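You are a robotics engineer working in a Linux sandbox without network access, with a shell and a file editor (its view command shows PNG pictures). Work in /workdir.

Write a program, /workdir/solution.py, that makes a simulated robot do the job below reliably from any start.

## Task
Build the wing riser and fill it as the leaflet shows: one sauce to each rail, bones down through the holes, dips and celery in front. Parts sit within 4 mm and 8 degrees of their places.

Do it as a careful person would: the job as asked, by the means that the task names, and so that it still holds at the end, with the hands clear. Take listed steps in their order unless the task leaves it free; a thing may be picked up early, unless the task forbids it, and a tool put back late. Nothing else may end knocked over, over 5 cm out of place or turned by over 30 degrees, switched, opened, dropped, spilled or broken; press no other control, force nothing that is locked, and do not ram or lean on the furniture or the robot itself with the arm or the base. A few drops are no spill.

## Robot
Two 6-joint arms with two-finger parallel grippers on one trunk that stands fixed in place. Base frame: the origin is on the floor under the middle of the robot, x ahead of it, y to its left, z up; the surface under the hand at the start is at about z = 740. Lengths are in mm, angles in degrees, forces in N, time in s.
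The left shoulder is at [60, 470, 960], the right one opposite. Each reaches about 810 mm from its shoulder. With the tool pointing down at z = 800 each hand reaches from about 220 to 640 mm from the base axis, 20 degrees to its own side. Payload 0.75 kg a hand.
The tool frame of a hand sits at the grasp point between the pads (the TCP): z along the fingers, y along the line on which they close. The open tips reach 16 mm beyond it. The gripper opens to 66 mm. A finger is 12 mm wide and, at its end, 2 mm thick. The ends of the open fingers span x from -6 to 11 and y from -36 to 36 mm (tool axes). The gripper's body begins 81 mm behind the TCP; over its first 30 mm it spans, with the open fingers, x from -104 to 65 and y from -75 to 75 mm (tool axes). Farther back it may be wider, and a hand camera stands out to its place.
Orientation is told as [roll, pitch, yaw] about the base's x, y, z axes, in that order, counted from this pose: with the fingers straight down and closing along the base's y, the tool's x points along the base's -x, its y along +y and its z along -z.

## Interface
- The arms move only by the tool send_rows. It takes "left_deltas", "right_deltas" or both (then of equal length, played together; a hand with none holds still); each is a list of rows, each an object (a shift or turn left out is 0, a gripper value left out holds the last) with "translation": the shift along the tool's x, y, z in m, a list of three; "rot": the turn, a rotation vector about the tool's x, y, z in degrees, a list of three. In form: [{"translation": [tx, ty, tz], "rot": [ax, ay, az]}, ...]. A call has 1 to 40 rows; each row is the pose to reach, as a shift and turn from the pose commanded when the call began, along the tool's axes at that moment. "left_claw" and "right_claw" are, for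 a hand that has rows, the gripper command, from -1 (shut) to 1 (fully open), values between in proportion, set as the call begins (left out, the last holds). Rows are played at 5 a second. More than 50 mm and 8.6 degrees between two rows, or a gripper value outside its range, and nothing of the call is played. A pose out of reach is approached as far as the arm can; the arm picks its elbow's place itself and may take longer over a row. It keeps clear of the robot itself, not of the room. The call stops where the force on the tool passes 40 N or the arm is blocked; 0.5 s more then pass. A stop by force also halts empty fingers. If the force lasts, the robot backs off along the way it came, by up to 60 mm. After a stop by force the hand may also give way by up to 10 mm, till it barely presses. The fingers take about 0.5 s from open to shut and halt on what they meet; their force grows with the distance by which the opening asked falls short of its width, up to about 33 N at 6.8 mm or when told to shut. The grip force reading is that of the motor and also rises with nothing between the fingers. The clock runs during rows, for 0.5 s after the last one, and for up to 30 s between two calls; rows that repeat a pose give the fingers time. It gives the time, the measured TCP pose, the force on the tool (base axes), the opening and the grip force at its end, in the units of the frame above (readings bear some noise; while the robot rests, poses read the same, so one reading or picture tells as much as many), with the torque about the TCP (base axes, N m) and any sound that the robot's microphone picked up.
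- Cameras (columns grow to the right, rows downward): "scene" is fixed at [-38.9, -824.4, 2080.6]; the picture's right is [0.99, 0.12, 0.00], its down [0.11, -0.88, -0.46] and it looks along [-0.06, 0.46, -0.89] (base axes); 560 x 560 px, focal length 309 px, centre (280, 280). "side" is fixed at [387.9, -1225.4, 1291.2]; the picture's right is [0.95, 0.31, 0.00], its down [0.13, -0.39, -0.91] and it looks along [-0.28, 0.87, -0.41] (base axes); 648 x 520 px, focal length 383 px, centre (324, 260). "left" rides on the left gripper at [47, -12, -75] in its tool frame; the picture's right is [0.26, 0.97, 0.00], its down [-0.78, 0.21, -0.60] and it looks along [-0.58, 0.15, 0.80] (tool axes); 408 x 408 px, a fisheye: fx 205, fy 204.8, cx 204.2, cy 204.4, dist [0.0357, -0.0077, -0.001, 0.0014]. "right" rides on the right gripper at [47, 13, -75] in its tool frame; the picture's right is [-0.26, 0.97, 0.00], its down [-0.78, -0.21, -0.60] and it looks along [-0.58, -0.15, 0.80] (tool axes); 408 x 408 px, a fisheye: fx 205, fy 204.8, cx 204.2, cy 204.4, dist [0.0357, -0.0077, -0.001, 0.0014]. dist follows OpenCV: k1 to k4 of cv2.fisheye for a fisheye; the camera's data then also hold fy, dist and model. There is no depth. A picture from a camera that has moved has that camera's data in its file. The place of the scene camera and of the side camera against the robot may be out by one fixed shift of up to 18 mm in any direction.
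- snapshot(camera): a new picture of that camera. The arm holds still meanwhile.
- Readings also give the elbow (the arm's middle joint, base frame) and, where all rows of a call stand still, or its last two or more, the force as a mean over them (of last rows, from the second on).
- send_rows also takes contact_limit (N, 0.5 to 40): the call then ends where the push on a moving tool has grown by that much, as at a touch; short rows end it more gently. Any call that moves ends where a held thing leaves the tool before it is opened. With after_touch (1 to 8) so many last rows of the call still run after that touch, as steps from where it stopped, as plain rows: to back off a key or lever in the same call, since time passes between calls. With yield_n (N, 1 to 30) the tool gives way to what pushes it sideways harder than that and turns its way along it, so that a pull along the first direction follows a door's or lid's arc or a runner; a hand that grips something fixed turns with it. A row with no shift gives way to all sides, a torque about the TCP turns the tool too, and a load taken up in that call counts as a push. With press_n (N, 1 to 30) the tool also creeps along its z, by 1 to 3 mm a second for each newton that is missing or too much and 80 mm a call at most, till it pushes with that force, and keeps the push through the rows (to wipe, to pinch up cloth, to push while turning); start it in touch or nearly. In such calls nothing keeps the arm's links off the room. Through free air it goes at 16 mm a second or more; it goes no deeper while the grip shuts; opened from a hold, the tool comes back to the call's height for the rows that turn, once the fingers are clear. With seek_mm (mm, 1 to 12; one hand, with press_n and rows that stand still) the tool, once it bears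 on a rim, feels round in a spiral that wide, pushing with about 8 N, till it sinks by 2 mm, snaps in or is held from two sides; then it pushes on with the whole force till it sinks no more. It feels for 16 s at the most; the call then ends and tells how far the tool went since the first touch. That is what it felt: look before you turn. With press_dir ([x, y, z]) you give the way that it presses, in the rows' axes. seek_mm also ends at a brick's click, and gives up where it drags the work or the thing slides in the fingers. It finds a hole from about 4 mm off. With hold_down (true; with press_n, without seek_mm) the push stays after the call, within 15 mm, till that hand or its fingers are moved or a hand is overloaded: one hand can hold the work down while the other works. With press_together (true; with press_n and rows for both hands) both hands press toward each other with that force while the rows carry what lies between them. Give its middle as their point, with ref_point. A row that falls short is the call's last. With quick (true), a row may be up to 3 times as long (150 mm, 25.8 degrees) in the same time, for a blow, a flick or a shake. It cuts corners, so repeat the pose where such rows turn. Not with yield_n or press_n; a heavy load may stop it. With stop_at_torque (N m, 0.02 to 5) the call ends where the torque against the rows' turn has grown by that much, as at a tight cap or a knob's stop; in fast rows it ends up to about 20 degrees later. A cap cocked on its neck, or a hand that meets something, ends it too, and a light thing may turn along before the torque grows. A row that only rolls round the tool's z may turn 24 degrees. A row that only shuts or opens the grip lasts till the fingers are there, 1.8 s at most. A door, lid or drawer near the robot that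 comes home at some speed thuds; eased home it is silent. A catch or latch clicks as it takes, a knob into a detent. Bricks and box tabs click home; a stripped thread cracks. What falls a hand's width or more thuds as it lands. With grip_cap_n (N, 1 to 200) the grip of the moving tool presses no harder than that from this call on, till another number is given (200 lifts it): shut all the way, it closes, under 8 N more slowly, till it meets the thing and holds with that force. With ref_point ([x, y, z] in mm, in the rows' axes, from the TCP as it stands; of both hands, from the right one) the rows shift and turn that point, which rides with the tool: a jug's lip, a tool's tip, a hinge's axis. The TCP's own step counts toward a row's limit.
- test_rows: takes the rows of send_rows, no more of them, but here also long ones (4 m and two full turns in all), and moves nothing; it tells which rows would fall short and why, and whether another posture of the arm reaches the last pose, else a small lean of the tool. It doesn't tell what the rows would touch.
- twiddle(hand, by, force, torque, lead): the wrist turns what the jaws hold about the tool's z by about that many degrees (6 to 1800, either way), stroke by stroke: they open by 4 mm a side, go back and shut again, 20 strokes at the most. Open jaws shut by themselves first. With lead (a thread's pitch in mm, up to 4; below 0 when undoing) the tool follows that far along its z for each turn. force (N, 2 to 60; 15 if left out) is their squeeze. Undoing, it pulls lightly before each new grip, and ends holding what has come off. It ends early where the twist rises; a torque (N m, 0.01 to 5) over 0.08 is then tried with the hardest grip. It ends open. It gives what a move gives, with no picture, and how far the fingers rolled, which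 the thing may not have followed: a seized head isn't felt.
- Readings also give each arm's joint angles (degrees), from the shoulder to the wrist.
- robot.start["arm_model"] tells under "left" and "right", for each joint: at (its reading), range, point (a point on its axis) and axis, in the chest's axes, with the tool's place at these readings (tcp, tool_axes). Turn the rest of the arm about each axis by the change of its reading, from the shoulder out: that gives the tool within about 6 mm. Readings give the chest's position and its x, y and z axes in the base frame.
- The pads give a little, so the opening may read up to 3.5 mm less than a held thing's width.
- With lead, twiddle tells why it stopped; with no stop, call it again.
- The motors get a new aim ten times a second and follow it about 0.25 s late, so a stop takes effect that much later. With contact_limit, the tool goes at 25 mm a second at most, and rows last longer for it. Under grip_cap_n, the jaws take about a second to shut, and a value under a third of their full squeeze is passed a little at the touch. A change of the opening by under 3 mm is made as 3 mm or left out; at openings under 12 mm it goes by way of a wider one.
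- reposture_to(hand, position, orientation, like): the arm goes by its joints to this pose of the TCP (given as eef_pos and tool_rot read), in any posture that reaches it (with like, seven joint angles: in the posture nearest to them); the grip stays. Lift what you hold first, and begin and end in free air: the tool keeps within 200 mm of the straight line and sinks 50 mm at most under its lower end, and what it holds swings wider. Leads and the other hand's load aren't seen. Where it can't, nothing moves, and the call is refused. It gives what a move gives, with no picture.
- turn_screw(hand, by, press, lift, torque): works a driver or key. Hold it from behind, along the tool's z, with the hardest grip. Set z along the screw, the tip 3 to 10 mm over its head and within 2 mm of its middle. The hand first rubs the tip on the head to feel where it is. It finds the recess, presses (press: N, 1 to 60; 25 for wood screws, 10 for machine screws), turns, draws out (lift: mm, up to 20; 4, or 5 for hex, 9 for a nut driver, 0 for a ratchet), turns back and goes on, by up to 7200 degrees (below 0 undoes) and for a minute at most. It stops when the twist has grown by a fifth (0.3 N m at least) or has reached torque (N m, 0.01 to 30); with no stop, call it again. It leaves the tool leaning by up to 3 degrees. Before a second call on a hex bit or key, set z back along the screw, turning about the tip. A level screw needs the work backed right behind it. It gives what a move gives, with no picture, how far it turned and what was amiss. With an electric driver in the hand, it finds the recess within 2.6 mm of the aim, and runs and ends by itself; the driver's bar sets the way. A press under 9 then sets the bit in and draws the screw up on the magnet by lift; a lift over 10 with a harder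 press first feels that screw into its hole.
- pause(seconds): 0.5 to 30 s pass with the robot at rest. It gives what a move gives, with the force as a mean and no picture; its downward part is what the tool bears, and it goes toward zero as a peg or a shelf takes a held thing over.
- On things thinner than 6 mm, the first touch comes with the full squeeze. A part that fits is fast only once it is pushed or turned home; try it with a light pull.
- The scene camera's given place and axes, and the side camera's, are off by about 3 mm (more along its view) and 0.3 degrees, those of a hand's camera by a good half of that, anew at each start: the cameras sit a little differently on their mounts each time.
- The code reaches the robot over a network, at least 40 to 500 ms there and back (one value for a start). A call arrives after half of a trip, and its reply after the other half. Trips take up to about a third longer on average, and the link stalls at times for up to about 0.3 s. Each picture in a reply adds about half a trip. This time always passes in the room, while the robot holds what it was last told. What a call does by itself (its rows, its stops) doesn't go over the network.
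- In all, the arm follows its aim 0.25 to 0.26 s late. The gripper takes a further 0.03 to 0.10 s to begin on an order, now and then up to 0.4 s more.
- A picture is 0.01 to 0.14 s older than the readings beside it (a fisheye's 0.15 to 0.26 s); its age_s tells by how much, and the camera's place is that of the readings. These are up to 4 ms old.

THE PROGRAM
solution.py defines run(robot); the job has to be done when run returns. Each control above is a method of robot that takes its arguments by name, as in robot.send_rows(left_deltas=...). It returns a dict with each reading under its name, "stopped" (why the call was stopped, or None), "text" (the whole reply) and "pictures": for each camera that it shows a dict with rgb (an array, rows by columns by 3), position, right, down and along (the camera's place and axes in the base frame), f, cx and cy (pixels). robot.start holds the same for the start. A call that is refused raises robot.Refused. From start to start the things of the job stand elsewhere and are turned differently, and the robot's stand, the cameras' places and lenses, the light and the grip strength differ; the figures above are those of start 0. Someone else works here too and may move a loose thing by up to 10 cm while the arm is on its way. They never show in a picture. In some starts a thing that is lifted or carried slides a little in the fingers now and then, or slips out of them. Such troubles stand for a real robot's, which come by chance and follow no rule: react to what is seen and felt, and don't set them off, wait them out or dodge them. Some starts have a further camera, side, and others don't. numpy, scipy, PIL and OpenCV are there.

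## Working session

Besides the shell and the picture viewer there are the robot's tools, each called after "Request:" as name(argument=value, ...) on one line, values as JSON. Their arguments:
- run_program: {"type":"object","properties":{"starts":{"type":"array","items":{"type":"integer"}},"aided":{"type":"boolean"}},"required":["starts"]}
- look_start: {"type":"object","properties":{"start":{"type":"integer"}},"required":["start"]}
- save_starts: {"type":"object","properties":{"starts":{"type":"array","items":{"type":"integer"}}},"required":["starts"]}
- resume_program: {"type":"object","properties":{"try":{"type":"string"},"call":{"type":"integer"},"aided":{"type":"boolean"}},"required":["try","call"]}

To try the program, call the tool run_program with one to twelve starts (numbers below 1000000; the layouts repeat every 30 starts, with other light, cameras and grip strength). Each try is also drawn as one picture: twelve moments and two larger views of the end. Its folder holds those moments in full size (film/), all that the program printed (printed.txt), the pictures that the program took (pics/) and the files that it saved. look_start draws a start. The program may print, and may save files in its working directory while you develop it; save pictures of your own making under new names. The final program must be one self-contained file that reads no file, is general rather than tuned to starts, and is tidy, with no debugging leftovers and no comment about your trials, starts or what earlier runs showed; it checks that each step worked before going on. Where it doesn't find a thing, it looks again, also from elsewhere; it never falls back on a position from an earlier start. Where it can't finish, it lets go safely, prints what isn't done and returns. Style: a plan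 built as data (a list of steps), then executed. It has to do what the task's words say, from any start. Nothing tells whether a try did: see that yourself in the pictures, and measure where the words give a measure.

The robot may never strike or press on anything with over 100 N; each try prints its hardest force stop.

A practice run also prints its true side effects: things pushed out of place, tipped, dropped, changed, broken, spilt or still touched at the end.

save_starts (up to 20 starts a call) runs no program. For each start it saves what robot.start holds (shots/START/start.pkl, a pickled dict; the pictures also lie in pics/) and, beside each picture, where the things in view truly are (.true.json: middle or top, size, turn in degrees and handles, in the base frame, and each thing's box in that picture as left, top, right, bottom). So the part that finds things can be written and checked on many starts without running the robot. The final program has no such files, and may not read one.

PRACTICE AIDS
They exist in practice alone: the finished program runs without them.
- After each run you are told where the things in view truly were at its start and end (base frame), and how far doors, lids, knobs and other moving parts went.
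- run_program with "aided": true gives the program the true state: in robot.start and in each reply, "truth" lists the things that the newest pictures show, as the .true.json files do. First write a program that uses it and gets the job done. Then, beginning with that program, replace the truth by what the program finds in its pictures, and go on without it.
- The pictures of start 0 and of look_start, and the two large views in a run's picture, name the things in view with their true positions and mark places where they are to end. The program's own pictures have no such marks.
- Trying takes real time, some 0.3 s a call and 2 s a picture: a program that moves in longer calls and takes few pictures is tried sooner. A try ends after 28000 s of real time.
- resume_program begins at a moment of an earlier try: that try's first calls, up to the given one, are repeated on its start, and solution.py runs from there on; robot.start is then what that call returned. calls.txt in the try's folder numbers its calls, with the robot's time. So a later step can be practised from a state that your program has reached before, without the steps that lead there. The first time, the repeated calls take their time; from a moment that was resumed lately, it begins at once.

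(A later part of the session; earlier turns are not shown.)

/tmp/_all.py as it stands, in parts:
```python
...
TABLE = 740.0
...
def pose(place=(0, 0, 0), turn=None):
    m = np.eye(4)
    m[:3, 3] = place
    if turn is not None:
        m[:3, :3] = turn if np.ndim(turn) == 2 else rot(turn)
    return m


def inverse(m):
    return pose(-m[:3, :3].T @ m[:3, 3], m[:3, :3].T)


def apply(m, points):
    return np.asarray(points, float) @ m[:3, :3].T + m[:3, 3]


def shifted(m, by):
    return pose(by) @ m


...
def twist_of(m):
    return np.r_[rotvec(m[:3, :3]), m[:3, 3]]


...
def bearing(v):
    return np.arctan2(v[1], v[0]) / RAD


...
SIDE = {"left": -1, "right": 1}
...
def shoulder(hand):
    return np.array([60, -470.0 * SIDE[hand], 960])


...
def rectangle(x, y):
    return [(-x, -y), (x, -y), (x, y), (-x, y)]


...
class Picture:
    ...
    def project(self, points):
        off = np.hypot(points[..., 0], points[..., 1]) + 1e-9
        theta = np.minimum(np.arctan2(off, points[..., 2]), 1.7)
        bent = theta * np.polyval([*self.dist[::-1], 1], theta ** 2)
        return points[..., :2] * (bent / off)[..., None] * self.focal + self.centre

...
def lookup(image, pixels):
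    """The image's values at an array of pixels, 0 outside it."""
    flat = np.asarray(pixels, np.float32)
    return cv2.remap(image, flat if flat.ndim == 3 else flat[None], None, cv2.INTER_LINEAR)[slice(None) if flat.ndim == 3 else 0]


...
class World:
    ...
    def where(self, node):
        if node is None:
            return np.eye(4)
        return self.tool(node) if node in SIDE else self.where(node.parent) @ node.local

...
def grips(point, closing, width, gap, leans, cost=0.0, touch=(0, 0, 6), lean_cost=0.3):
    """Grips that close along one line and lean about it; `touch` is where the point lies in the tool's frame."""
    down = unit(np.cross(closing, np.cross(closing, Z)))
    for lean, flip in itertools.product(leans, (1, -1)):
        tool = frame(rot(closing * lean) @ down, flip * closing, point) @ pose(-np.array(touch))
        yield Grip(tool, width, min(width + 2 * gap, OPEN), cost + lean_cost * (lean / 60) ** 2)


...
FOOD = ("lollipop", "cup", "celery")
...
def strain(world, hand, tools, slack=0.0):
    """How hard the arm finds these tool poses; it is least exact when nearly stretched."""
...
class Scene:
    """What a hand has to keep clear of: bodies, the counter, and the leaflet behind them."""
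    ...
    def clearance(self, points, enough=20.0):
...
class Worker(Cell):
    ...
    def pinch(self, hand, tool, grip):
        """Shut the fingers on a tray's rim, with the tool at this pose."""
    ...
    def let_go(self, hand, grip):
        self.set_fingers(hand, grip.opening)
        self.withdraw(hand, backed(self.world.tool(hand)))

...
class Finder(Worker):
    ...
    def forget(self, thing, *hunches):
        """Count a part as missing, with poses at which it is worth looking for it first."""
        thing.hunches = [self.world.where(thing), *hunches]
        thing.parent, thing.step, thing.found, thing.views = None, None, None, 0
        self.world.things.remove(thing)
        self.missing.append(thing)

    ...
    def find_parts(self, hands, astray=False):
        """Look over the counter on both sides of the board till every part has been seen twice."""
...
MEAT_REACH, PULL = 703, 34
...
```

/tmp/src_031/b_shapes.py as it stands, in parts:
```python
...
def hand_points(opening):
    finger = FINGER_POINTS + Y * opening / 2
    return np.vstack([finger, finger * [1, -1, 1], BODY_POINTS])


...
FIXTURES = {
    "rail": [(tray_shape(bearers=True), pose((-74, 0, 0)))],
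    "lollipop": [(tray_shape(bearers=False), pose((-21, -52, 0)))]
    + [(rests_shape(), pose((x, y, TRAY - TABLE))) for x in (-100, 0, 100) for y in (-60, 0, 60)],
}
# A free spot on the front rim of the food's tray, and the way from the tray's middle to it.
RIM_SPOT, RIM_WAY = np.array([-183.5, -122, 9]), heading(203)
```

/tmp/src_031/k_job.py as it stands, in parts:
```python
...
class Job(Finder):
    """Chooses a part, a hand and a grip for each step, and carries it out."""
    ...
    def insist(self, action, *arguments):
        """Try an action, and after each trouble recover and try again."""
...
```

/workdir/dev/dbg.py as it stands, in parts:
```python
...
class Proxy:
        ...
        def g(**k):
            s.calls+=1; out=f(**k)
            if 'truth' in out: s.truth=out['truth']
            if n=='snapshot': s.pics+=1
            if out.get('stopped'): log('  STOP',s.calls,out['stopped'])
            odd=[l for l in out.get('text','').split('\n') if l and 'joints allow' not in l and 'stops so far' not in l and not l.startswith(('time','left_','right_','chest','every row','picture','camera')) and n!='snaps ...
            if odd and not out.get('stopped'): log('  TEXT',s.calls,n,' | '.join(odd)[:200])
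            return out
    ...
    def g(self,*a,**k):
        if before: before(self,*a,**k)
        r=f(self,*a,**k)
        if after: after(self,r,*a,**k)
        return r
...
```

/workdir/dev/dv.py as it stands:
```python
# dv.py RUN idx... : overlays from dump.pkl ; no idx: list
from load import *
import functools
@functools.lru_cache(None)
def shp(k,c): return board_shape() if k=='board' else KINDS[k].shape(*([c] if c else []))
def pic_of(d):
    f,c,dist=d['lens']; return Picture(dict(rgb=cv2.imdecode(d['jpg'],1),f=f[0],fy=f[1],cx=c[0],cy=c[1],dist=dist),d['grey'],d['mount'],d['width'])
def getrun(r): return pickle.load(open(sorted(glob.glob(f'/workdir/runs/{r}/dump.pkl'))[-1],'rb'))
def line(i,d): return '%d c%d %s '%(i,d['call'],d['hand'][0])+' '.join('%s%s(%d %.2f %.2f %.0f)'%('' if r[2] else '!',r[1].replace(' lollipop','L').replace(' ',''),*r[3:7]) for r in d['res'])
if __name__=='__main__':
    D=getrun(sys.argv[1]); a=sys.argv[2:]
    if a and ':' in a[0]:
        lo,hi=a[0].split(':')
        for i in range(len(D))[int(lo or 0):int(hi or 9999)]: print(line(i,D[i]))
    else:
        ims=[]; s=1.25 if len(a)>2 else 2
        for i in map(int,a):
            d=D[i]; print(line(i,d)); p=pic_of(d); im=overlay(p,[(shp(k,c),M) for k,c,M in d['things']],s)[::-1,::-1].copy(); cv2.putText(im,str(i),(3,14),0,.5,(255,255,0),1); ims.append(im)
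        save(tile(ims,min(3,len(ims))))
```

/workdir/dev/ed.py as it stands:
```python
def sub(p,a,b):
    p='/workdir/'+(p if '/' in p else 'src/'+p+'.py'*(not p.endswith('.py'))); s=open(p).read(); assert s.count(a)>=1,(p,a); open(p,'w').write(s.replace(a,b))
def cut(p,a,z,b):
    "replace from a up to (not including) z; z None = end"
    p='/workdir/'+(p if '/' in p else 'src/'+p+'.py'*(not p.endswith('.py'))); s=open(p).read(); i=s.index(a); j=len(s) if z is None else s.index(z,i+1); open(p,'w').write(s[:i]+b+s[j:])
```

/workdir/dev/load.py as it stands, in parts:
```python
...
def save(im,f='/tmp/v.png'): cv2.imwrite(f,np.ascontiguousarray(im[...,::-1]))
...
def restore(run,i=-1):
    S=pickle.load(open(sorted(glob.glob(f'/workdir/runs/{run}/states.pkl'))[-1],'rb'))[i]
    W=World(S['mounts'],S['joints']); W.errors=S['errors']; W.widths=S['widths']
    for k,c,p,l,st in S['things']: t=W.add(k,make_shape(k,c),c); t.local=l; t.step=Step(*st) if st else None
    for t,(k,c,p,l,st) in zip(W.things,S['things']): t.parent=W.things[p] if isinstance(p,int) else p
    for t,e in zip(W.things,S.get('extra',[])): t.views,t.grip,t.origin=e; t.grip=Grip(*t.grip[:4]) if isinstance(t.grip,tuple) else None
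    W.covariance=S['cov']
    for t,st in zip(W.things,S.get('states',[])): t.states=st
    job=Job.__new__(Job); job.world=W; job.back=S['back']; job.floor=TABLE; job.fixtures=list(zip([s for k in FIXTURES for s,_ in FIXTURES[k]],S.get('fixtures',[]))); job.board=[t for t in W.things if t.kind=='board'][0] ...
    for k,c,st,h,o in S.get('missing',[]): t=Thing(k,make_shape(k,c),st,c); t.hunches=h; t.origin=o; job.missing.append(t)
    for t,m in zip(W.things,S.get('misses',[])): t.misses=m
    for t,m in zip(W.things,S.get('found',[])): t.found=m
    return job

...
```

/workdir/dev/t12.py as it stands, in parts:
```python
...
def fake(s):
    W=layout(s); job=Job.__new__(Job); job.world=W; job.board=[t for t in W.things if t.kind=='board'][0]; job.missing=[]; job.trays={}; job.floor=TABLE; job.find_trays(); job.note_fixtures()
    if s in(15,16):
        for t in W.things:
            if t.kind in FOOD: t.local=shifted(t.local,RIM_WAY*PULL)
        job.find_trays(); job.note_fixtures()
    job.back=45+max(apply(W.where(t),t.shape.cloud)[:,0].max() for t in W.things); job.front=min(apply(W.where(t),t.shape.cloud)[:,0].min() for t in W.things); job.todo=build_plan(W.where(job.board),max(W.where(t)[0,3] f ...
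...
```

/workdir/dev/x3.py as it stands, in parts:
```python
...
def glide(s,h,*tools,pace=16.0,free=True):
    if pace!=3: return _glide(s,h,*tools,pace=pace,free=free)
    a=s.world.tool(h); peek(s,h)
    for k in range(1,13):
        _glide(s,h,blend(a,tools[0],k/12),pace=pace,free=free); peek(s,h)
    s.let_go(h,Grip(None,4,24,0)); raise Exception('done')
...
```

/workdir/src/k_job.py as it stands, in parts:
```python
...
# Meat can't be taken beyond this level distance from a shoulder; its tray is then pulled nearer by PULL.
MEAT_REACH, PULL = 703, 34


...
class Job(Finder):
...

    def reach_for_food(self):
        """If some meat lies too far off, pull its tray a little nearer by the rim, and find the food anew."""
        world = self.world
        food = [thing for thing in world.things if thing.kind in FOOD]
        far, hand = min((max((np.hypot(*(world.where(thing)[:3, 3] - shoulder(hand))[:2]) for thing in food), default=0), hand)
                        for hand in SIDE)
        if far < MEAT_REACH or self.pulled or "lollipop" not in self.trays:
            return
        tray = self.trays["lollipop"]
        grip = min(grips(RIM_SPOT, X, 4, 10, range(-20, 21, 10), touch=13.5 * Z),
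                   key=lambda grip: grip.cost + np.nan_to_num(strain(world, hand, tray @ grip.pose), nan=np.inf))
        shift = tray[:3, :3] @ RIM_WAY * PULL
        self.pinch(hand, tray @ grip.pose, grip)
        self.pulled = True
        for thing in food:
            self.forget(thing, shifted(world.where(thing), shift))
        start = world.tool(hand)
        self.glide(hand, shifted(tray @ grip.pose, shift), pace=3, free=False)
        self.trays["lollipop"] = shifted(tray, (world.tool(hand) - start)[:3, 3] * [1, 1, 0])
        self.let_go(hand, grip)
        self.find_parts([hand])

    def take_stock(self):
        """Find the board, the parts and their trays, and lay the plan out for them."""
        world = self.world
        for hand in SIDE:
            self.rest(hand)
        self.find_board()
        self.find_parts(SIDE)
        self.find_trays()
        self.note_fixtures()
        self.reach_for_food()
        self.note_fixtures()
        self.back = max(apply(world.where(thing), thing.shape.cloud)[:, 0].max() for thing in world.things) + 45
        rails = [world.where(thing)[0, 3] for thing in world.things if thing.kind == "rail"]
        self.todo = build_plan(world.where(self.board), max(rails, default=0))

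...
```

```bash
cd /workdir; grep -B1 -A1 "PEEK\|STOP" runs/032_start226/log.txt | head -24 | cut -c1-230;  grep "PEEK\|pinched" runs/032_start256/log.txt | cut -c1-230; ls runs/032_start256 runs/032_start256/film; ls runs/032_start256/pics | tail -30
```

```text
  c75 p18 t104 pinched at [ 391.2 -256.9  762.5] off [1.6 2.3 0.4] w3.9 F[-2.3, -0.6, 5.1]
   PEEK [ 392.8 -254.6  762.9] [-2.3, -0.6, 5.1] [0.0, 0.03, -0.01] [([552.0, -150.0, 760.0], -93.0), ([647.0, -216.0, 760.0], -93.0), ([456.0, -82.0, 760.0], -94.0)]
   PEEK [ 391.9 -255.3  762.8] [5.0, 3.2, -5.2] [-0.12, 0.05, -0.03] [([551.0, -150.0, 760.0], -93.0), ([647.0, -217.0, 760.0], -93.0), ([455.0, -83.0, 760.0], -94.0)]
   PEEK [ 388.2 -257.   762.8] [6.1, 3.0, -5.8] [0.05, 0.04, 0.05] [([547.0, -152.0, 760.0], -93.0), ([643.0, -218.0, 760.0], -93.0), ([451.0, -85.0, 760.0], -94.0)]
   PEEK [ 386.3 -257.8  763. ] [5.3, 2.0, -3.6] [-0.19, 0.04, 0.03] [([545.0, -153.0, 760.0], -93.0), ([641.0, -219.0, 760.0], -93.0), ([449.0, -85.0, 760.0], -94.0)]
   PEEK [ 382.4 -259.3  762.8] [6.5, 2.5, -5.7] [-0.19, 0.01, 0.11] [([541.0, -154.0, 760.0], -93.0), ([637.0, -221.0, 760.0], -93.0), ([445.0, -87.0, 760.0], -94.0)]
   PEEK [ 379.4 -259.7  763.1] [3.3, 1.4, -5.6] [0.19, -0.1, 0.22] [([539.0, -155.0, 760.0], -93.0), ([635.0, -221.0, 760.0], -92.0), ([442.0, -88.0, 760.0], -94.0)]
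   PEEK [ 377.7 -261.9  764. ] [2.9, 2.0, -6.8] [-0.03, -0.08, 0.13] [([536.0, -156.0, 760.0], -90.0), ([632.0, -221.0, 760.0], -89.0), ([439.0, -90.0, 760.0], -92.0)]
   PEEK [ 374.3 -262.8  763.2] [2.9, 1.9, -6.4] [0.09, -0.08, 0.22] [([532.0, -157.0, 760.0], -77.0), ([623.0, -217.0, 759.0], -91.0), ([433.0, -90.0, 760.0], -91.0)]
  STOP 92 stopped in row 3 (right hand): the force on the tool passed its limit at 40 N (the readings are from after the stop); the commanded pose is now the measured one
  #2 c93 p19 t115 TROUBLE the right arm was stopped: stopped in row 3 (right hand): the force on the tool passed its limit at 40 N (the readings are from after the stop); the commanded pose is now the measured one
--
    c191 p45 t238 took w2.4 f29.8 local [-0.  -0.1 -0.  -0.3  0.   0.1]
  STOP 193 stopped in row 5 (left hand): the held thing left the tool; the commanded pose is now the measured one
  #8 c194 p45 t241 TROUBLE the left arm was stopped: stopped in row 5 (left hand): the held thing left the tool; the commanded pose is now the measured one
--
    c295 p83 t372 DOWN w off [ 0.8 -1.6 11.5] rot [ 0.3 -0.5 -0.4] w8.1 F[-3.  6.  4.]
  STOP 296 stopped in row 2 (left hand): it sank and bears again, or is held from two sides; the commanded pose is now the measured one
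    c299 p85 t378 FELT w off [-0.  -0.6  0.3] rot [ 0.1 -0.1 -0. ] w8.1 F[ 0. -1.  1.]
  c77 p18 t130 pinched at [ 393.2 -251.   762.5] off [-0.9 -1.8 -1.2] w4.0 F[2.0, 2.1, -1.2]
   PEEK [ 392.3 -252.8  761.3] [2.0, 2.1, -1.2] [-0.17, 0.02, 0.12] [([550.0, -150.0, 760.0], -94.0), ([646.0, -216.0, 760.0], -94.0), ([454.0, -83.0, 760.0], -94.0)]
   PEEK [ 392.3 -253.   761.4] [4.4, 3.0, 0.2] [-0.11, 0.0, 0.17] [([550.0, -150.0, 760.0], -94.0), ([646.0, -216.0, 760.0], -94.0), ([454.0, -83.0, 760.0], -94.0)]
   PEEK [ 389.8 -254.4  761.4] [6.0, 2.8, 0.0] [0.11, 0.0, 0.12] [([548.0, -151.0, 760.0], -94.0), ([644.0, -218.0, 760.0], -94.0), ([452.0, -84.0, 760.0], -94.0)]
   PEEK [ 385.3 -255.9  761.7] [5.2, 2.5, -0.9] [-0.08, 0.02, 0.11] [([544.0, -153.0, 760.0], -94.0), ([639.0, -220.0, 760.0], -94.0), ([449.0, -86.0, 760.0], -94.0)]
   PEEK [ 383.9 -256.   761.5] [5.4, 1.9, -0.3] [0.07, -0.13, 0.15] [([543.0, -154.0, 760.0], -94.0), ([638.0, -221.0, 760.0], -94.0), ([447.0, -87.0, 760.0], -94.0)]
   PEEK [ 380.4 -257.1  761.7] [4.8, 2.8, -2.4] [-0.01, -0.03, 0.12] [([537.0, -154.0, 760.0], -92.0), ([632.0, -220.0, 760.0], -90.0), ([442.0, -87.0, 760.0], -94.0)]
   PEEK [ 377.3 -257.8  762.2] [2.9, 1.8, -1.0] [0.07, -0.11, 0.23] [([533.0, -152.0, 760.0], -89.0), ([627.0, -218.0, 760.0], -89.0), ([436.0, -87.0, 760.0], -92.0)]
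   PEEK [ 373.6 -258.   761.7] [3.3, 1.6, -0.4] [0.07, -0.02, 0.24] [([530.0, -152.0, 760.0], -88.0), ([627.0, -218.0, 760.0], -81.0), ([434.0, -88.0, 760.0], -91.0)]
   PEEK [ 372.1 -259.2  762.3] [2.7, 2.2, -0.3] [0.03, -0.06, 0.27] [([530.0, -155.0, 760.0], -82.0), ([630.0, -225.0, 758.0], -54.0), ([434.0, -88.0, 760.0], -89.0)]
   PEEK [ 369.9 -260.9  762.2] [5.6, 2.7, -4.6] [-0.06, -0.03, 0.24] [([528.0, -157.0, 759.0], -69.0), ([646.0, -236.0, 757.0], 100.0), ([429.0, -90.0, 760.0], -87.0)]
   PEEK [ 366.7 -261.4  762.4] [4.7, 2.9, -5.5] [0.11, -0.08, 0.25] [([525.0, -159.0, 759.0], -69.0), ([643.0, -239.0, 757.0], 100.0), ([427.0, -91.0, 760.0], -87.0)]
   PEEK [ 364.6 -262.   762.4] [4.8, 2.3, -4.9] [-0.08, 0.03, 0.21] [([524.0, -160.0, 759.0], -70.0), ([641.0, -240.0, 757.0], 100.0), ([426.0, -92.0, 760.0], -87.0)]
   PEEK [ 362.3 -262.2  762.5] [3.2, 1.8, -5.1] [0.08, -0.12, 0.28] [([521.0, -161.0, 759.0], -70.0), ([638.0, -242.0, 757.0], 99.0), ([424.0, -92.0, 760.0], -88.0)]
runs/032_start256:
calls.txt
dump.pkl
film
film.png
log.txt
pics
printed.txt
solution.py
states.pkl

runs/032_start256/film:
00_0s.png
01_19s.png
02_35s.png
03_55s.png
04_86s.png
05_105s.png
06_121s.png
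07_134s.png
08_140s.png
09_146s.png
10_151s.png
11_160s.png
081_right.json
081_right.png
096_right.json
096_right.png
097_scene.json
097_scene.png
099_scene.json
099_scene.png
101_scene.json
101_scene.png
103_scene.json
103_scene.png
105_scene.json
105_scene.png
107_scene.json
107_scene.png
109_scene.json
109_scene.png
111_scene.json
111_scene.png
113_scene.json
113_scene.png
115_scene.json
115_scene.png
117_scene.json
117_scene.png
119_scene.json
119_scene.png
121_scene.json
121_scene.png
```

```bash
cd /workdir/dev; python3 - <<'E'
from dv import *
for run in ('031_start226','031_start225','032_start256','030_start195'):
    job=restore(run,2 if 0 else 1); SS=pickle.load(open(f'/workdir/runs/{run}/states.pkl','rb'))
    D=getrun(run); d=D[17]
    T=[(k,c,d['camera']@M) for k,c,M in d['things']]
    P=np.array([M for k,c,M in T if k=='lollipop']); yaw=np.median([bearing(w*np.sign(w[0])) for w in P[:,:3,2]]); tray=pose([*np.median(P[:,:2,3],0),TABLE],Z*yaw)
    print(run,twist_of(tray)[2:5],[(k[:3],c,apply(inverse(tray),M[:3,3])[:2].round().tolist()) for k,c,M in T if k in('cup','celery')],sorted(np.hypot(*(P[:,:2,3]-shoulder('right')[:2]).T).round())[-3:])
# counter edge
D=getrun('031_start226')
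ims=[]
for i in (19,22):
    d=D[i]; p=pic_of(d); xs=np.arange(320,480,.4); ys=np.arange(-420,-60,.4)
    G=np.dstack([*np.meshgrid(xs,ys,indexing='ij'),np.full((len(xs),len(ys)),740.)]); im=lookup(p.rgb,p.project(apply(inverse(d['camera']),G))).copy()
    for x in range(340,480,20): k=int((x-320)/.4); im[k,::6]=(255,0,0); cv2.putText(im,str(x),(0,k),0,.4,(255,255,0),1)
    ims.append(im)
save(np.vstack(ims))
E
```

```text
031_start226 [  -4.15  583.31 -145.16] [('cup', 'red', [-143.0, -139.0]), ('cup', 'green', [-2.0, -138.0]), ('cup', 'pale', [-74.0, -138.0]), ('cel', None, [87.0, -158.0]), ('cel', None, [86.0, -117.0])] [np.float64(672.0), np.float64(701.0), np.float64(732.0)]
031_start225 [   0.12  586.94 -137.01] [('cup', 'red', [-144.0, -141.0]), ('cup', 'green', [-2.0, -139.0]), ('cup', 'pale', [-72.0, -141.0]), ('cel', None, [86.0, -118.0]), ('cel', None, [88.0, -159.0])] [np.float64(686.0), np.float64(712.0), np.float64(742.0)]
032_start256 [  -3.98  584.71 -142.01] [('cup', 'red', [-143.0, -139.0]), ('cup', 'green', [-2.0, -138.0]), ('cup', 'pale', [-73.0, -138.0]), ('cel', None, [88.0, -158.0]), ('cel', None, [87.0, -117.0])] [np.float64(675.0), np.float64(704.0), np.float64(736.0)]
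030_start195 [   0.63  585.92 -136.4 ] [('cup', 'red', [-144.0, -139.0]), ('cup', 'green', [-2.0, -137.0]), ('cup', 'pale', [-72.0, -139.0]), ('cel', None, [87.0, -157.0]), ('cel', None, [86.0, -117.0])] [np.float64(686.0), np.float64(711.0), np.float64(740.0)]
```

View /tmp/v.png

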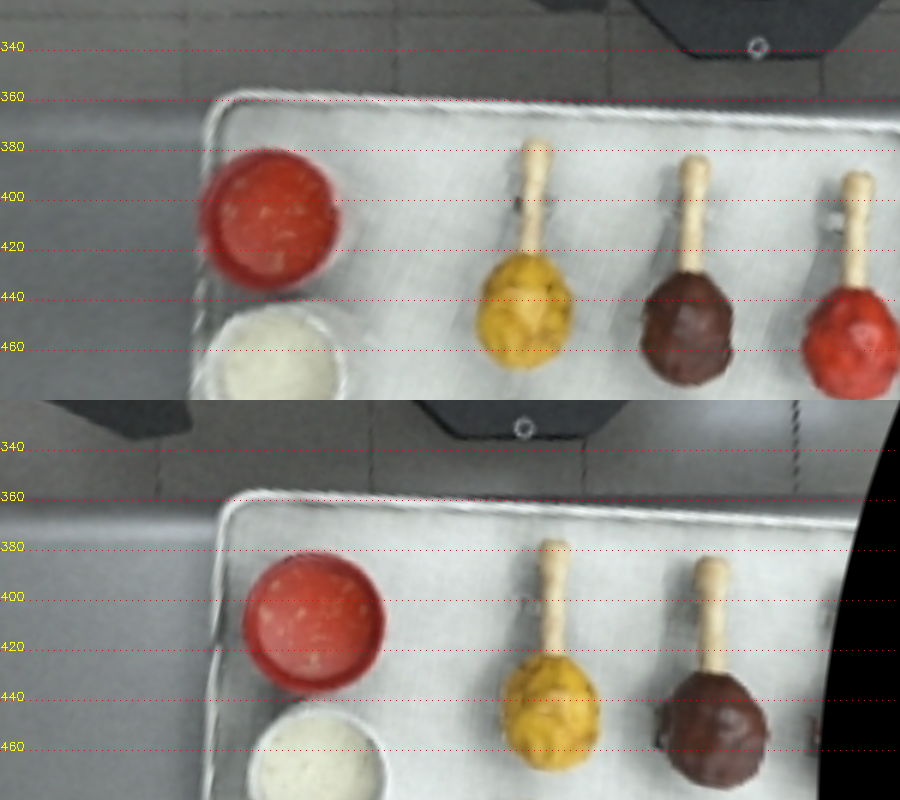

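```bash
cd /workdir/dev; python3 - <<'E'
from ed import *
cut('k_job','    def reach_for_food','    def take_stock','''    def plan_pull(self, hand):
        """A grip on the food tray's side rim, its pose, and a shift toward the hand's shoulder that keeps the tray on the flat."""
        (shape, middle), fronts = FIXTURES["lollipop"][0], {}
        for kind, at in self.trays.items():
            fronts[kind] = apply(at @ FIXTURES[kind][0][1], shape.cloud)[:, 0].min()
        forward_by = np.clip(fronts["lollipop"] - fronts["rail"] + FLAT_AHEAD, 0, 0.6 * PULL)
        shift = -np.array([forward_by, SIDE[hand] * np.sqrt(PULL ** 2 - forward_by ** 2), 0])
        tray = self.trays["lollipop"] @ middle
        way = shift @ tray[:3, :3]
        spot = way / abs(way[1]) * (shape.high[1] - 2.5) + 9 * Z
        scene = Scene([(thing.shape, self.world.where(thing)) for thing in self.world.things])
        options = [grip for off in range(-35, 36, 7) for grip in grips(spot + X * off, Y, 4, 9, (-20, 0, 20), (off / 30) ** 2, 13.5 * Z)]
        grip = min(options, key=lambda grip: grip.cost + np.nan_to_num(strain(self.world, hand, tray @ grip.pose), nan=np.inf)
                   + max(12 - scene.clearance(apply(tray @ grip.pose, hand_points(grip.opening))), 0) ** 2 / 10)
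        return grip, tray @ grip.pose, shift

    def reach_for_food(self):
        """If some meat lies too far off, pull its tray a little nearer, and find the food anew."""
        world = self.world
        food = [thing for thing in world.things if thing.kind in FOOD]
        far, hand = min((max((np.hypot(*(world.where(thing)[:3, 3] - shoulder(hand))[:2]) for thing in food), default=0), hand)
                        for hand in SIDE)
        if far < MEAT_REACH or self.pulled or len(self.trays) < 2:
            return
        grip, tool, shift = self.plan_pull(hand)
        self.pinch(hand, tool, grip)
        self.pulled = True
        for thing in food:
            self.forget(thing, shifted(world.where(thing), shift))
        start = world.tool(hand)
        self.glide(hand, shifted(start, shift), pace=3, free=False)
        self.trays["lollipop"] = shifted(self.trays["lollipop"], (world.tool(hand) - start)[:3, 3] * [1, 1, 0])
        self.let_go(hand, grip)
        self.find_parts([hand])

''')
sub('k_job','''MEAT_REACH, PULL = 703, 34
''','''MEAT_REACH, PULL = 703, 42
# The counter is flat for at least this far in front of the tray with the riser's parts.
FLAT_AHEAD = 14
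''')
cut('b_shapes',"# A free spot on the front rim",None,'\n\n')
sub('dev/t12.py','''        for t in W.things:
            if t.kind in FOOD: t.local=shifted(t.local,RIM_WAY*PULL)''','''        g,tool,sh=job.plan_pull('right'); print(g.pose[:3,3],g.cost,sh,Scene([(t.shape,W.where(t)) for t in W.things]).clearance(apply(tool,hand_points(g.opening))[hand_points(g.opening)[:,2]<0]))
        for t in W.things:
            if t.kind in FOOD: t.local=shifted(t.local,sh)''')
E
tail -12 ../src/b_shapes.py; (FROM=6 python3 t12.py 15 & FROM=6 python3 t12.py 16; wait)
```

```text
FOREARM_SHAPE, PLATFORM_SHAPE = forearm_shape(), platform_shape()

# The trays and the rests on them, from the counter under the middle rail and under the middle piece of meat.
FIXTURES = {
    "rail": [(tray_shape(bearers=True), pose((-74, 0, 0)))],
    "lollipop": [(tray_shape(bearers=False), pose((-21, -52, 0)))]
    + [(rests_shape(), pose((x, y, TRAY - TABLE))) for x in (-100, 0, 100) for y in (-60, 0, 60)],
}

Traceback (most recent call last):
  File "/workdir/dev/t12.py", line 19, in <module>
    job=fake(s); W=job.world; t0=time.time(); line=[]
  File "/workdir/dev/t12.py", line 8, in fake
    g,tool,sh=job.plan_pull('right'); print(g.pose[:3,3],g.cost,sh,Scene([(t.shape,W.where(t)) for t in W.things]).clearance(apply(tool,hand_points(g.opening))[hand_points(g.opening)[:,2]<0]))
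              ~~~~~~~~~~~~~^^^^^^^^^
  File "/tmp/_all.py", line 2419, in plan_pull
    fronts[kind] = apply(at @ FIXTURES[kind][0][1], shape.cloud)[:, 0].min()
                   ~~~~~~~~~~~~~~~~~~~~~~~~~~~~~~~~~~~~~~~~~~~~~~~~~~~~~~~^^
ValueError: zero-size array to reduction operation minimum which has no identity
Traceback (most recent call last):
  File "/workdir/dev/t12.py", line 19, in <module>
    job=fake(s); W=job.world; t0=time.time(); line=[]
  File "/workdir/dev/t12.py", line 8, in fake
    g,tool,sh=job.plan_pull('right'); print(g.pose[:3,3],g.cost,sh,Scene([(t.shape,W.where(t)) for t in W.things]).clearance(apply(tool,hand_points(g.opening))[hand_points(g.opening)[:,2]<0]))
              ~~~~~~~~~~~~~^^^^^^^^^
  File "/tmp/_all.py", line 2419, in plan_pull
    fronts[kind] = apply(at @ FIXTURES[kind][0][1], shape.cloud)[:, 0].min()
                   ~~~~~~~~~~~~~~~~~~~~~~~~~~~~~~~~~~~~~~~~~~~~~~~~~~~~~~~^^
ValueError: zero-size array to reduction operation minimum which has no identity
```

```bash
cd /workdir/dev; grep -n "def rectangle" -A3 ../src/*.py; python3 - <<'E'
from ed import *
sub('k_job','''        (shape, middle), fronts = FIXTURES["lollipop"][0], {}
        for kind, at in self.trays.items():
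            fronts[kind] = apply(at @ FIXTURES[kind][0][1], shape.cloud)[:, 0].min()
''','''        trays = {kind: at @ FIXTURES[kind][0][1] for kind, at in self.trays.items()}
        tray, half = trays["lollipop"], FIXTURES["lollipop"][0][0].high
        fronts = {kind: apply(at, [(x, y, 0) for x, y in rectangle(*half[:2])])[:, 0].min() for kind, at in trays.items()}
''')
sub('k_job','''        tray = self.trays["lollipop"] @ middle
        way = shift''','''        way = shift''')
sub('k_job','(shape.high[1] - 2.5)','(half[1] - 2.5)')
E
(FROM=6 python3 t12.py 15 & FROM=6 python3 t12.py 16; wait)
```

```text
../src/b_shapes.py:101:def rectangle(x, y):
../src/b_shapes.py-102-    return [(-x, -y), (x, -y), (x, y), (-x, y)]
../src/b_shapes.py-103-
../src/b_shapes.py-104-
[ -54.06 -137.5    21.69] 0.03333333333333333 [-15.81 -38.91  -0.  ] 5.8651890780461065
15 R0  rl2 rl2 | R0  rl2 rl2 | R0  rl2 rl2 | [R1 P[444. 116.]]L0 R1  R0  | rl2 R1  41s
[   5.   -137.5    21.69] 0.03333333333333333 [ -0. -42.  -0.] 7.551571466400836
16 R1  rl2 rl2 | R0  rl2 rl2 | R0  rl2 rl1 | [R1 P[454. 116.]]L0 R1  R0  | rl2 R0  43s
```

```bash
cd /workdir/dev; sed -i 's/^FLAT_AHEAD = 14/FLAT_AHEAD = 12/' ../src/k_job.py; cat > x4.py <<'E'
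MEAT_REACH=680
def work(s): s.insist(s.take_stock)
Job.work=work
E
./mk.sh x4.py dbg.py
```

```text
(no output)
```

Request:
run_program(starts=[226,256,225,197], aided=true)

```text
start 226: the program ran to its end; ended at 144 s after 102 calls; force stops 0; side effects: none; picture: runs/033_start226/film.png
truly, at the start (base frame, mm): wing riser board middle [532.0, 116.0, 752.0], turned -90.0 degrees; drip pan middle [468.0, 370.0, 752.0], turned -91.0 degrees; stepped side middle [475.0, 529.0, 802.0], turned -91.0 degrees; stepped side middle [474.0, 485.0, 802.0], turned -91.0 degrees; wing rail middle [574.0, 415.0, 757.0], turned -91.0 degrees; buffalo chicken lollipop middle [550.0, -149.0, 760.0], turned -94.0 degrees; buffalo chicken lollipop middle [646.0, -216.0, 760.0], turned -94.0 degrees; buffalo chicken lollipop middle [454.0, -83.0, 760.0], turned -94.0 degrees; wing rail middle [630.0, 414.0, 757.0], turned -91.0 degrees; barbecue chicken lollipop middle [654.0, -96.0, 760.0], turned -94.0 degrees; barbecue chicken lollipop middle [450.0, -142.0, 760.0], turned -94.0 degrees; barbecue chicken lollipop middle [546.0, -209.0, 760.0], turned -94.0 degrees; wing rail middle [686.0, 413.0, 757.0], turned -91.0 degrees; lemon chicken lollipop middle [446.0, -202.0, 760.0], turned -94.0 degrees; lemon chicken lollipop middle [554.0, -89.0, 760.0], turned -94.0 degrees; lemon chicken lollipop middle [650.0, -156.0, 760.0], turned -94.0 degrees
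truly, at the end (base frame, mm): wing riser board middle [532.0, 116.0, 752.0], turned -90.0 degrees; drip pan middle [468.0, 370.0, 752.0], turned -91.0 degrees; stepped side middle [475.0, 529.0, 802.0], turned -91.0 degrees; stepped side middle [474.0, 485.0, 802.0], turned -91.0 degrees; wing rail middle [574.0, 415.0, 757.0], turned -91.0 degrees; buffalo chicken lollipop middle [542.0, -182.0, 760.0], turned -94.0 degrees; buffalo chicken lollipop middle [639.0, -247.0, 760.0], turned -93.0 degrees; buffalo chicken lollipop middle [446.0, -116.0, 760.0], turned -94.0 degrees; wing rail middle [630.0, 414.0, 757.0], turned -91.0 degrees; barbecue chicken lollipop middle [645.0, -128.0, 760.0], turned -93.0 degrees; barbecue chicken lollipop middle [443.0, -176.0, 760.0], turned -94.0 degrees; barbecue chicken lollipop middle [539.0, -242.0, 760.0], turned -94.0 degrees; wing rail middle [686.0, 413.0, 757.0], turned -91.0 degrees; lemon chicken lollipop middle [439.0, -236.0, 760.0], turned -94.0 degrees; lemon chicken lollipop middle [546.0, -122.0, 760.0], turned -93.0 degrees; lemon chicken lollipop middle [642.0, -188.0, 760.0], turned -93.0 degrees
Not done: pan, side, side, rail, rail, rail, yellow lollipop, yellow lollipop, yellow lollipop, brown lollipop, brown lollipop, brown lollipop, red lollipop, red lollipop, red lollipop, pale cup, red cup, green cup, celery, celery.
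c102 p24 t144 cpu36 []

start 256: the program ran to its end; ended at 175 s after 99 calls; force stops 0; side effects: none; picture: runs/033_start256/film.png
truly, at the start (base frame, mm): wing riser board middle [532.0, 116.0, 752.0], turned -90.0 degrees; drip pan middle [468.0, 370.0, 752.0], turned -91.0 degrees; stepped side middle [475.0, 529.0, 802.0], turned -91.0 degrees; stepped side middle [474.0, 485.0, 802.0], turned -91.0 degrees; wing rail middle [574.0, 415.0, 757.0], turned -91.0 degrees; buffalo chicken lollipop middle [550.0, -149.0, 760.0], turned -94.0 degrees; buffalo chicken lollipop middle [646.0, -216.0, 760.0], turned -94.0 degrees; buffalo chicken lollipop middle [454.0, -83.0, 760.0], turned -94.0 degrees; wing rail middle [630.0, 414.0, 757.0], turned -91.0 degrees; barbecue chicken lollipop middle [654.0, -96.0, 760.0], turned -94.0 degrees; barbecue chicken lollipop middle [450.0, -142.0, 760.0], turned -94.0 degrees; barbecue chicken lollipop middle [546.0, -209.0, 760.0], turned -94.0 degrees; wing rail middle [686.0, 413.0, 757.0], turned -91.0 degrees; lemon chicken lollipop middle [446.0, -202.0, 760.0], turned -94.0 degrees; lemon chicken lollipop middle [554.0, -89.0, 760.0], turned -94.0 degrees; lemon chicken lollipop middle [650.0, -156.0, 760.0], turned -94.0 degrees
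truly, at the end (base frame, mm): wing riser board middle [532.0, 116.0, 752.0], turned -90.0 degrees; drip pan middle [468.0, 370.0, 752.0], turned -91.0 degrees; stepped side middle [475.0, 529.0, 802.0], turned -91.0 degrees; stepped side middle [474.0, 485.0, 802.0], turned -91.0 degrees; wing rail middle [574.0, 415.0, 757.0], turned -91.0 degrees; buffalo chicken lollipop middle [544.0, -182.0, 760.0], turned -94.0 degrees; buffalo chicken lollipop middle [640.0, -249.0, 760.0], turned -94.0 degrees; buffalo chicken lollipop middle [449.0, -115.0, 760.0], turned -94.0 degrees; wing rail middle [630.0, 414.0, 757.0], turned -91.0 degrees; barbecue chicken lollipop middle [648.0, -130.0, 760.0], turned -94.0 degrees; barbecue chicken lollipop middle [445.0, -175.0, 760.0], turned -94.0 degrees; barbecue chicken lollipop middle [540.0, -242.0, 760.0], turned -94.0 degrees; wing rail middle [686.0, 413.0, 757.0], turned -91.0 degrees; lemon chicken lollipop middle [440.0, -235.0, 760.0], turned -94.0 degrees; lemon chicken lollipop middle [549.0, -122.0, 760.0], turned -94.0 degrees; lemon chicken lollipop middle [644.0, -190.0, 760.0], turned -94.0 degrees
Not done: pan, side, side, rail, rail, rail, yellow lollipop, yellow lollipop, yellow lollipop, brown lollipop, brown lollipop, brown lollipop, red lollipop, red lollipop, red lollipop, pale cup, red cup, green cup, celery, celery.
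c99 p24 t174 cpu37 []

start 225: the program ran to its end; ended at 158 s after 99 calls; force stops 0; side effects: none; picture: runs/033_start225/film.png
truly, at the start (base frame, mm): wing riser board middle [522.0, 117.0, 752.0], turned -89.0 degrees; drip pan middle [472.0, 367.0, 752.0], turned -89.0 degrees; stepped side middle [474.0, 526.0, 802.0], turned -89.0 degrees; stepped side middle [475.0, 482.0, 802.0], turned -89.0 degrees; wing rail middle [577.0, 415.0, 757.0], turned -89.0 degrees; buffalo chicken lollipop middle [557.0, -141.0, 760.0], turned -89.0 degrees; buffalo chicken lollipop middle [658.0, -199.0, 760.0], turned -89.0 degrees; buffalo chicken lollipop middle [456.0, -83.0, 760.0], turned -89.0 degrees; wing rail middle [632.0, 416.0, 757.0], turned -89.0 degrees; barbecue chicken lollipop middle [656.0, -79.0, 760.0], turned -89.0 degrees; barbecue chicken lollipop middle [457.0, -143.0, 760.0], turned -89.0 degrees; barbecue chicken lollipop middle [558.0, -201.0, 760.0], turned -89.0 degrees; wing rail middle [688.0, 416.0, 757.0], turned -89.0 degrees; lemon chicken lollipop middle [458.0, -203.0, 760.0], turned -89.0 degrees; lemon chicken lollipop middle [556.0, -81.0, 760.0], turned -89.0 degrees; lemon chicken lollipop middle [657.0, -139.0, 760.0], turned -89.0 degrees
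truly, at the end (base frame, mm): wing riser board middle [522.0, 117.0, 752.0], turned -89.0 degrees; drip pan middle [472.0, 367.0, 752.0], turned -89.0 degrees; stepped side middle [474.0, 526.0, 802.0], turned -89.0 degrees; stepped side middle [475.0, 482.0, 802.0], turned -89.0 degrees; wing rail middle [577.0, 415.0, 757.0], turned -89.0 degrees; buffalo chicken lollipop middle [538.0, -173.0, 760.0], turned -89.0 degrees; buffalo chicken lollipop middle [639.0, -231.0, 760.0], turned -89.0 degrees; buffalo chicken lollipop middle [437.0, -115.0, 760.0], turned -89.0 degrees; wing rail middle [632.0, 416.0, 757.0], turned -89.0 degrees; barbecue chicken lollipop middle [636.0, -111.0, 760.0], turned -89.0 degrees; barbecue chicken lollipop middle [438.0, -175.0, 760.0], turned -89.0 degrees; barbecue chicken lollipop middle [539.0, -233.0, 760.0], turned -89.0 degrees; wing rail middle [688.0, 416.0, 757.0], turned -89.0 degrees; lemon chicken lollipop middle [439.0, -235.0, 760.0], turned -89.0 degrees; lemon chicken lollipop middle [536.0, -113.0, 760.0], turned -89.0 degrees; lemon chicken lollipop middle [638.0, -171.0, 760.0], turned -89.0 degrees
Not done: pan, side, side, rail, rail, rail, yellow lollipop, yellow lollipop, yellow lollipop, brown lollipop, brown lollipop, brown lollipop, red lollipop, red lollipop, red lollipop, pale cup, red cup, green cup, celery, celery.
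c99 p24 t158 cpu37 []

start 197: the program ran to its end; ended at 133 s after 98 calls; force stops 0; side effects: none; picture: runs/033_start197/film.png
truly, at the start (base frame, mm): wing riser board middle [554.0, 55.0, 752.0], turned -88.0 degrees; drip pan middle [465.0, 318.0, 752.0], turned -90.0 degrees; stepped side middle [469.0, 477.0, 802.0], turned -90.0 degrees; stepped side middle [469.0, 433.0, 802.0], turned -90.0 degrees; wing rail middle [570.0, 365.0, 757.0], turned -90.0 degrees; buffalo chicken lollipop middle [541.0, -195.0, 760.0], turned -90.0 degrees; buffalo chicken lollipop middle [642.0, -254.0, 760.0], turned -90.0 degrees; buffalo chicken lollipop middle [441.0, -136.0, 760.0], turned -90.0 degrees; wing rail middle [626.0, 365.0, 757.0], turned -90.0 degrees; barbecue chicken lollipop middle [641.0, -134.0, 760.0], turned -90.0 degrees; barbecue chicken lollipop middle [441.0, -195.0, 760.0], turned -90.0 degrees; barbecue chicken lollipop middle [542.0, -255.0, 760.0], turned -90.0 degrees; wing rail middle [682.0, 365.0, 757.0], turned -90.0 degrees; lemon chicken lollipop middle [442.0, -255.0, 760.0], turned -90.0 degrees; lemon chicken lollipop middle [541.0, -135.0, 760.0], turned -90.0 degrees; lemon chicken lollipop middle [641.0, -194.0, 760.0], turned -90.0 degrees
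truly, at the end (base frame, mm): wing riser board middle [554.0, 55.0, 752.0], turned -88.0 degrees; drip pan middle [465.0, 318.0, 752.0], turned -90.0 degrees; stepped side middle [469.0, 477.0, 802.0], turned -90.0 degrees; stepped side middle [469.0, 433.0, 802.0], turned -90.0 degrees; wing rail middle [570.0, 365.0, 757.0], turned -90.0 degrees; buffalo chicken lollipop middle [538.0, -229.0, 760.0], turned -89.0 degrees; buffalo chicken lollipop middle [639.0, -287.0, 760.0], turned -89.0 degrees; buffalo chicken lollipop middle [437.0, -172.0, 760.0], turned -89.0 degrees; wing rail middle [626.0, 365.0, 757.0], turned -90.0 degrees; barbecue chicken lollipop middle [636.0, -167.0, 760.0], turned -89.0 degrees; barbecue chicken lollipop middle [438.0, -231.0, 760.0], turned -89.0 degrees; barbecue chicken lollipop middle [539.0, -289.0, 760.0], turned -89.0 degrees; wing rail middle [682.0, 365.0, 757.0], turned -90.0 degrees; lemon chicken lollipop middle [439.0, -291.0, 760.0], turned -89.0 degrees; lemon chicken lollipop middle [537.0, -169.0, 760.0], turned -89.0 degrees; lemon chicken lollipop middle [638.0, -227.0, 760.0], turned -89.0 degrees
Not done: pan, side, side, rail, rail, rail, yellow lollipop, yellow lollipop, yellow lollipop, brown lollipop, brown lollipop, brown lollipop, red lollipop, red lollipop, red lollipop, pale cup, red cup, green cup, celery, celery.
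c98 p24 t133 cpu38 []
```

```bash
cd /workdir && ls && cat dev/mk.sh && wc -l src/* && ls runs 2>/dev/null | tail -5; ls | tail -30
```

```text
dev
pics
runs
shots
solution.py
src
start0
#!/bin/bash
# mk.sh [experiment.py ...] : solution.py = src + experiment
cd /workdir; cat src/[a-z]_*.py > solution.py; for f in "$@"; do cat dev/$f >> solution.py; done; python3 -m py_compile solution.py && rm -rf __pycache__
   157 src/a_geometry.py
   292 src/b_shapes.py
   223 src/c_vision.py
   226 src/d_world.py
    95 src/e_kinds.py
   268 src/f_planner.py
   177 src/g_rig.py
   182 src/h_cell.py
   242 src/i_worker.py
   321 src/j_finder.py
   324 src/k_job.py
  2507 total
032_start256
033_start197
033_start225
033_start226
033_start256
dev
pics
runs
shots
solution.py
src
start0
```

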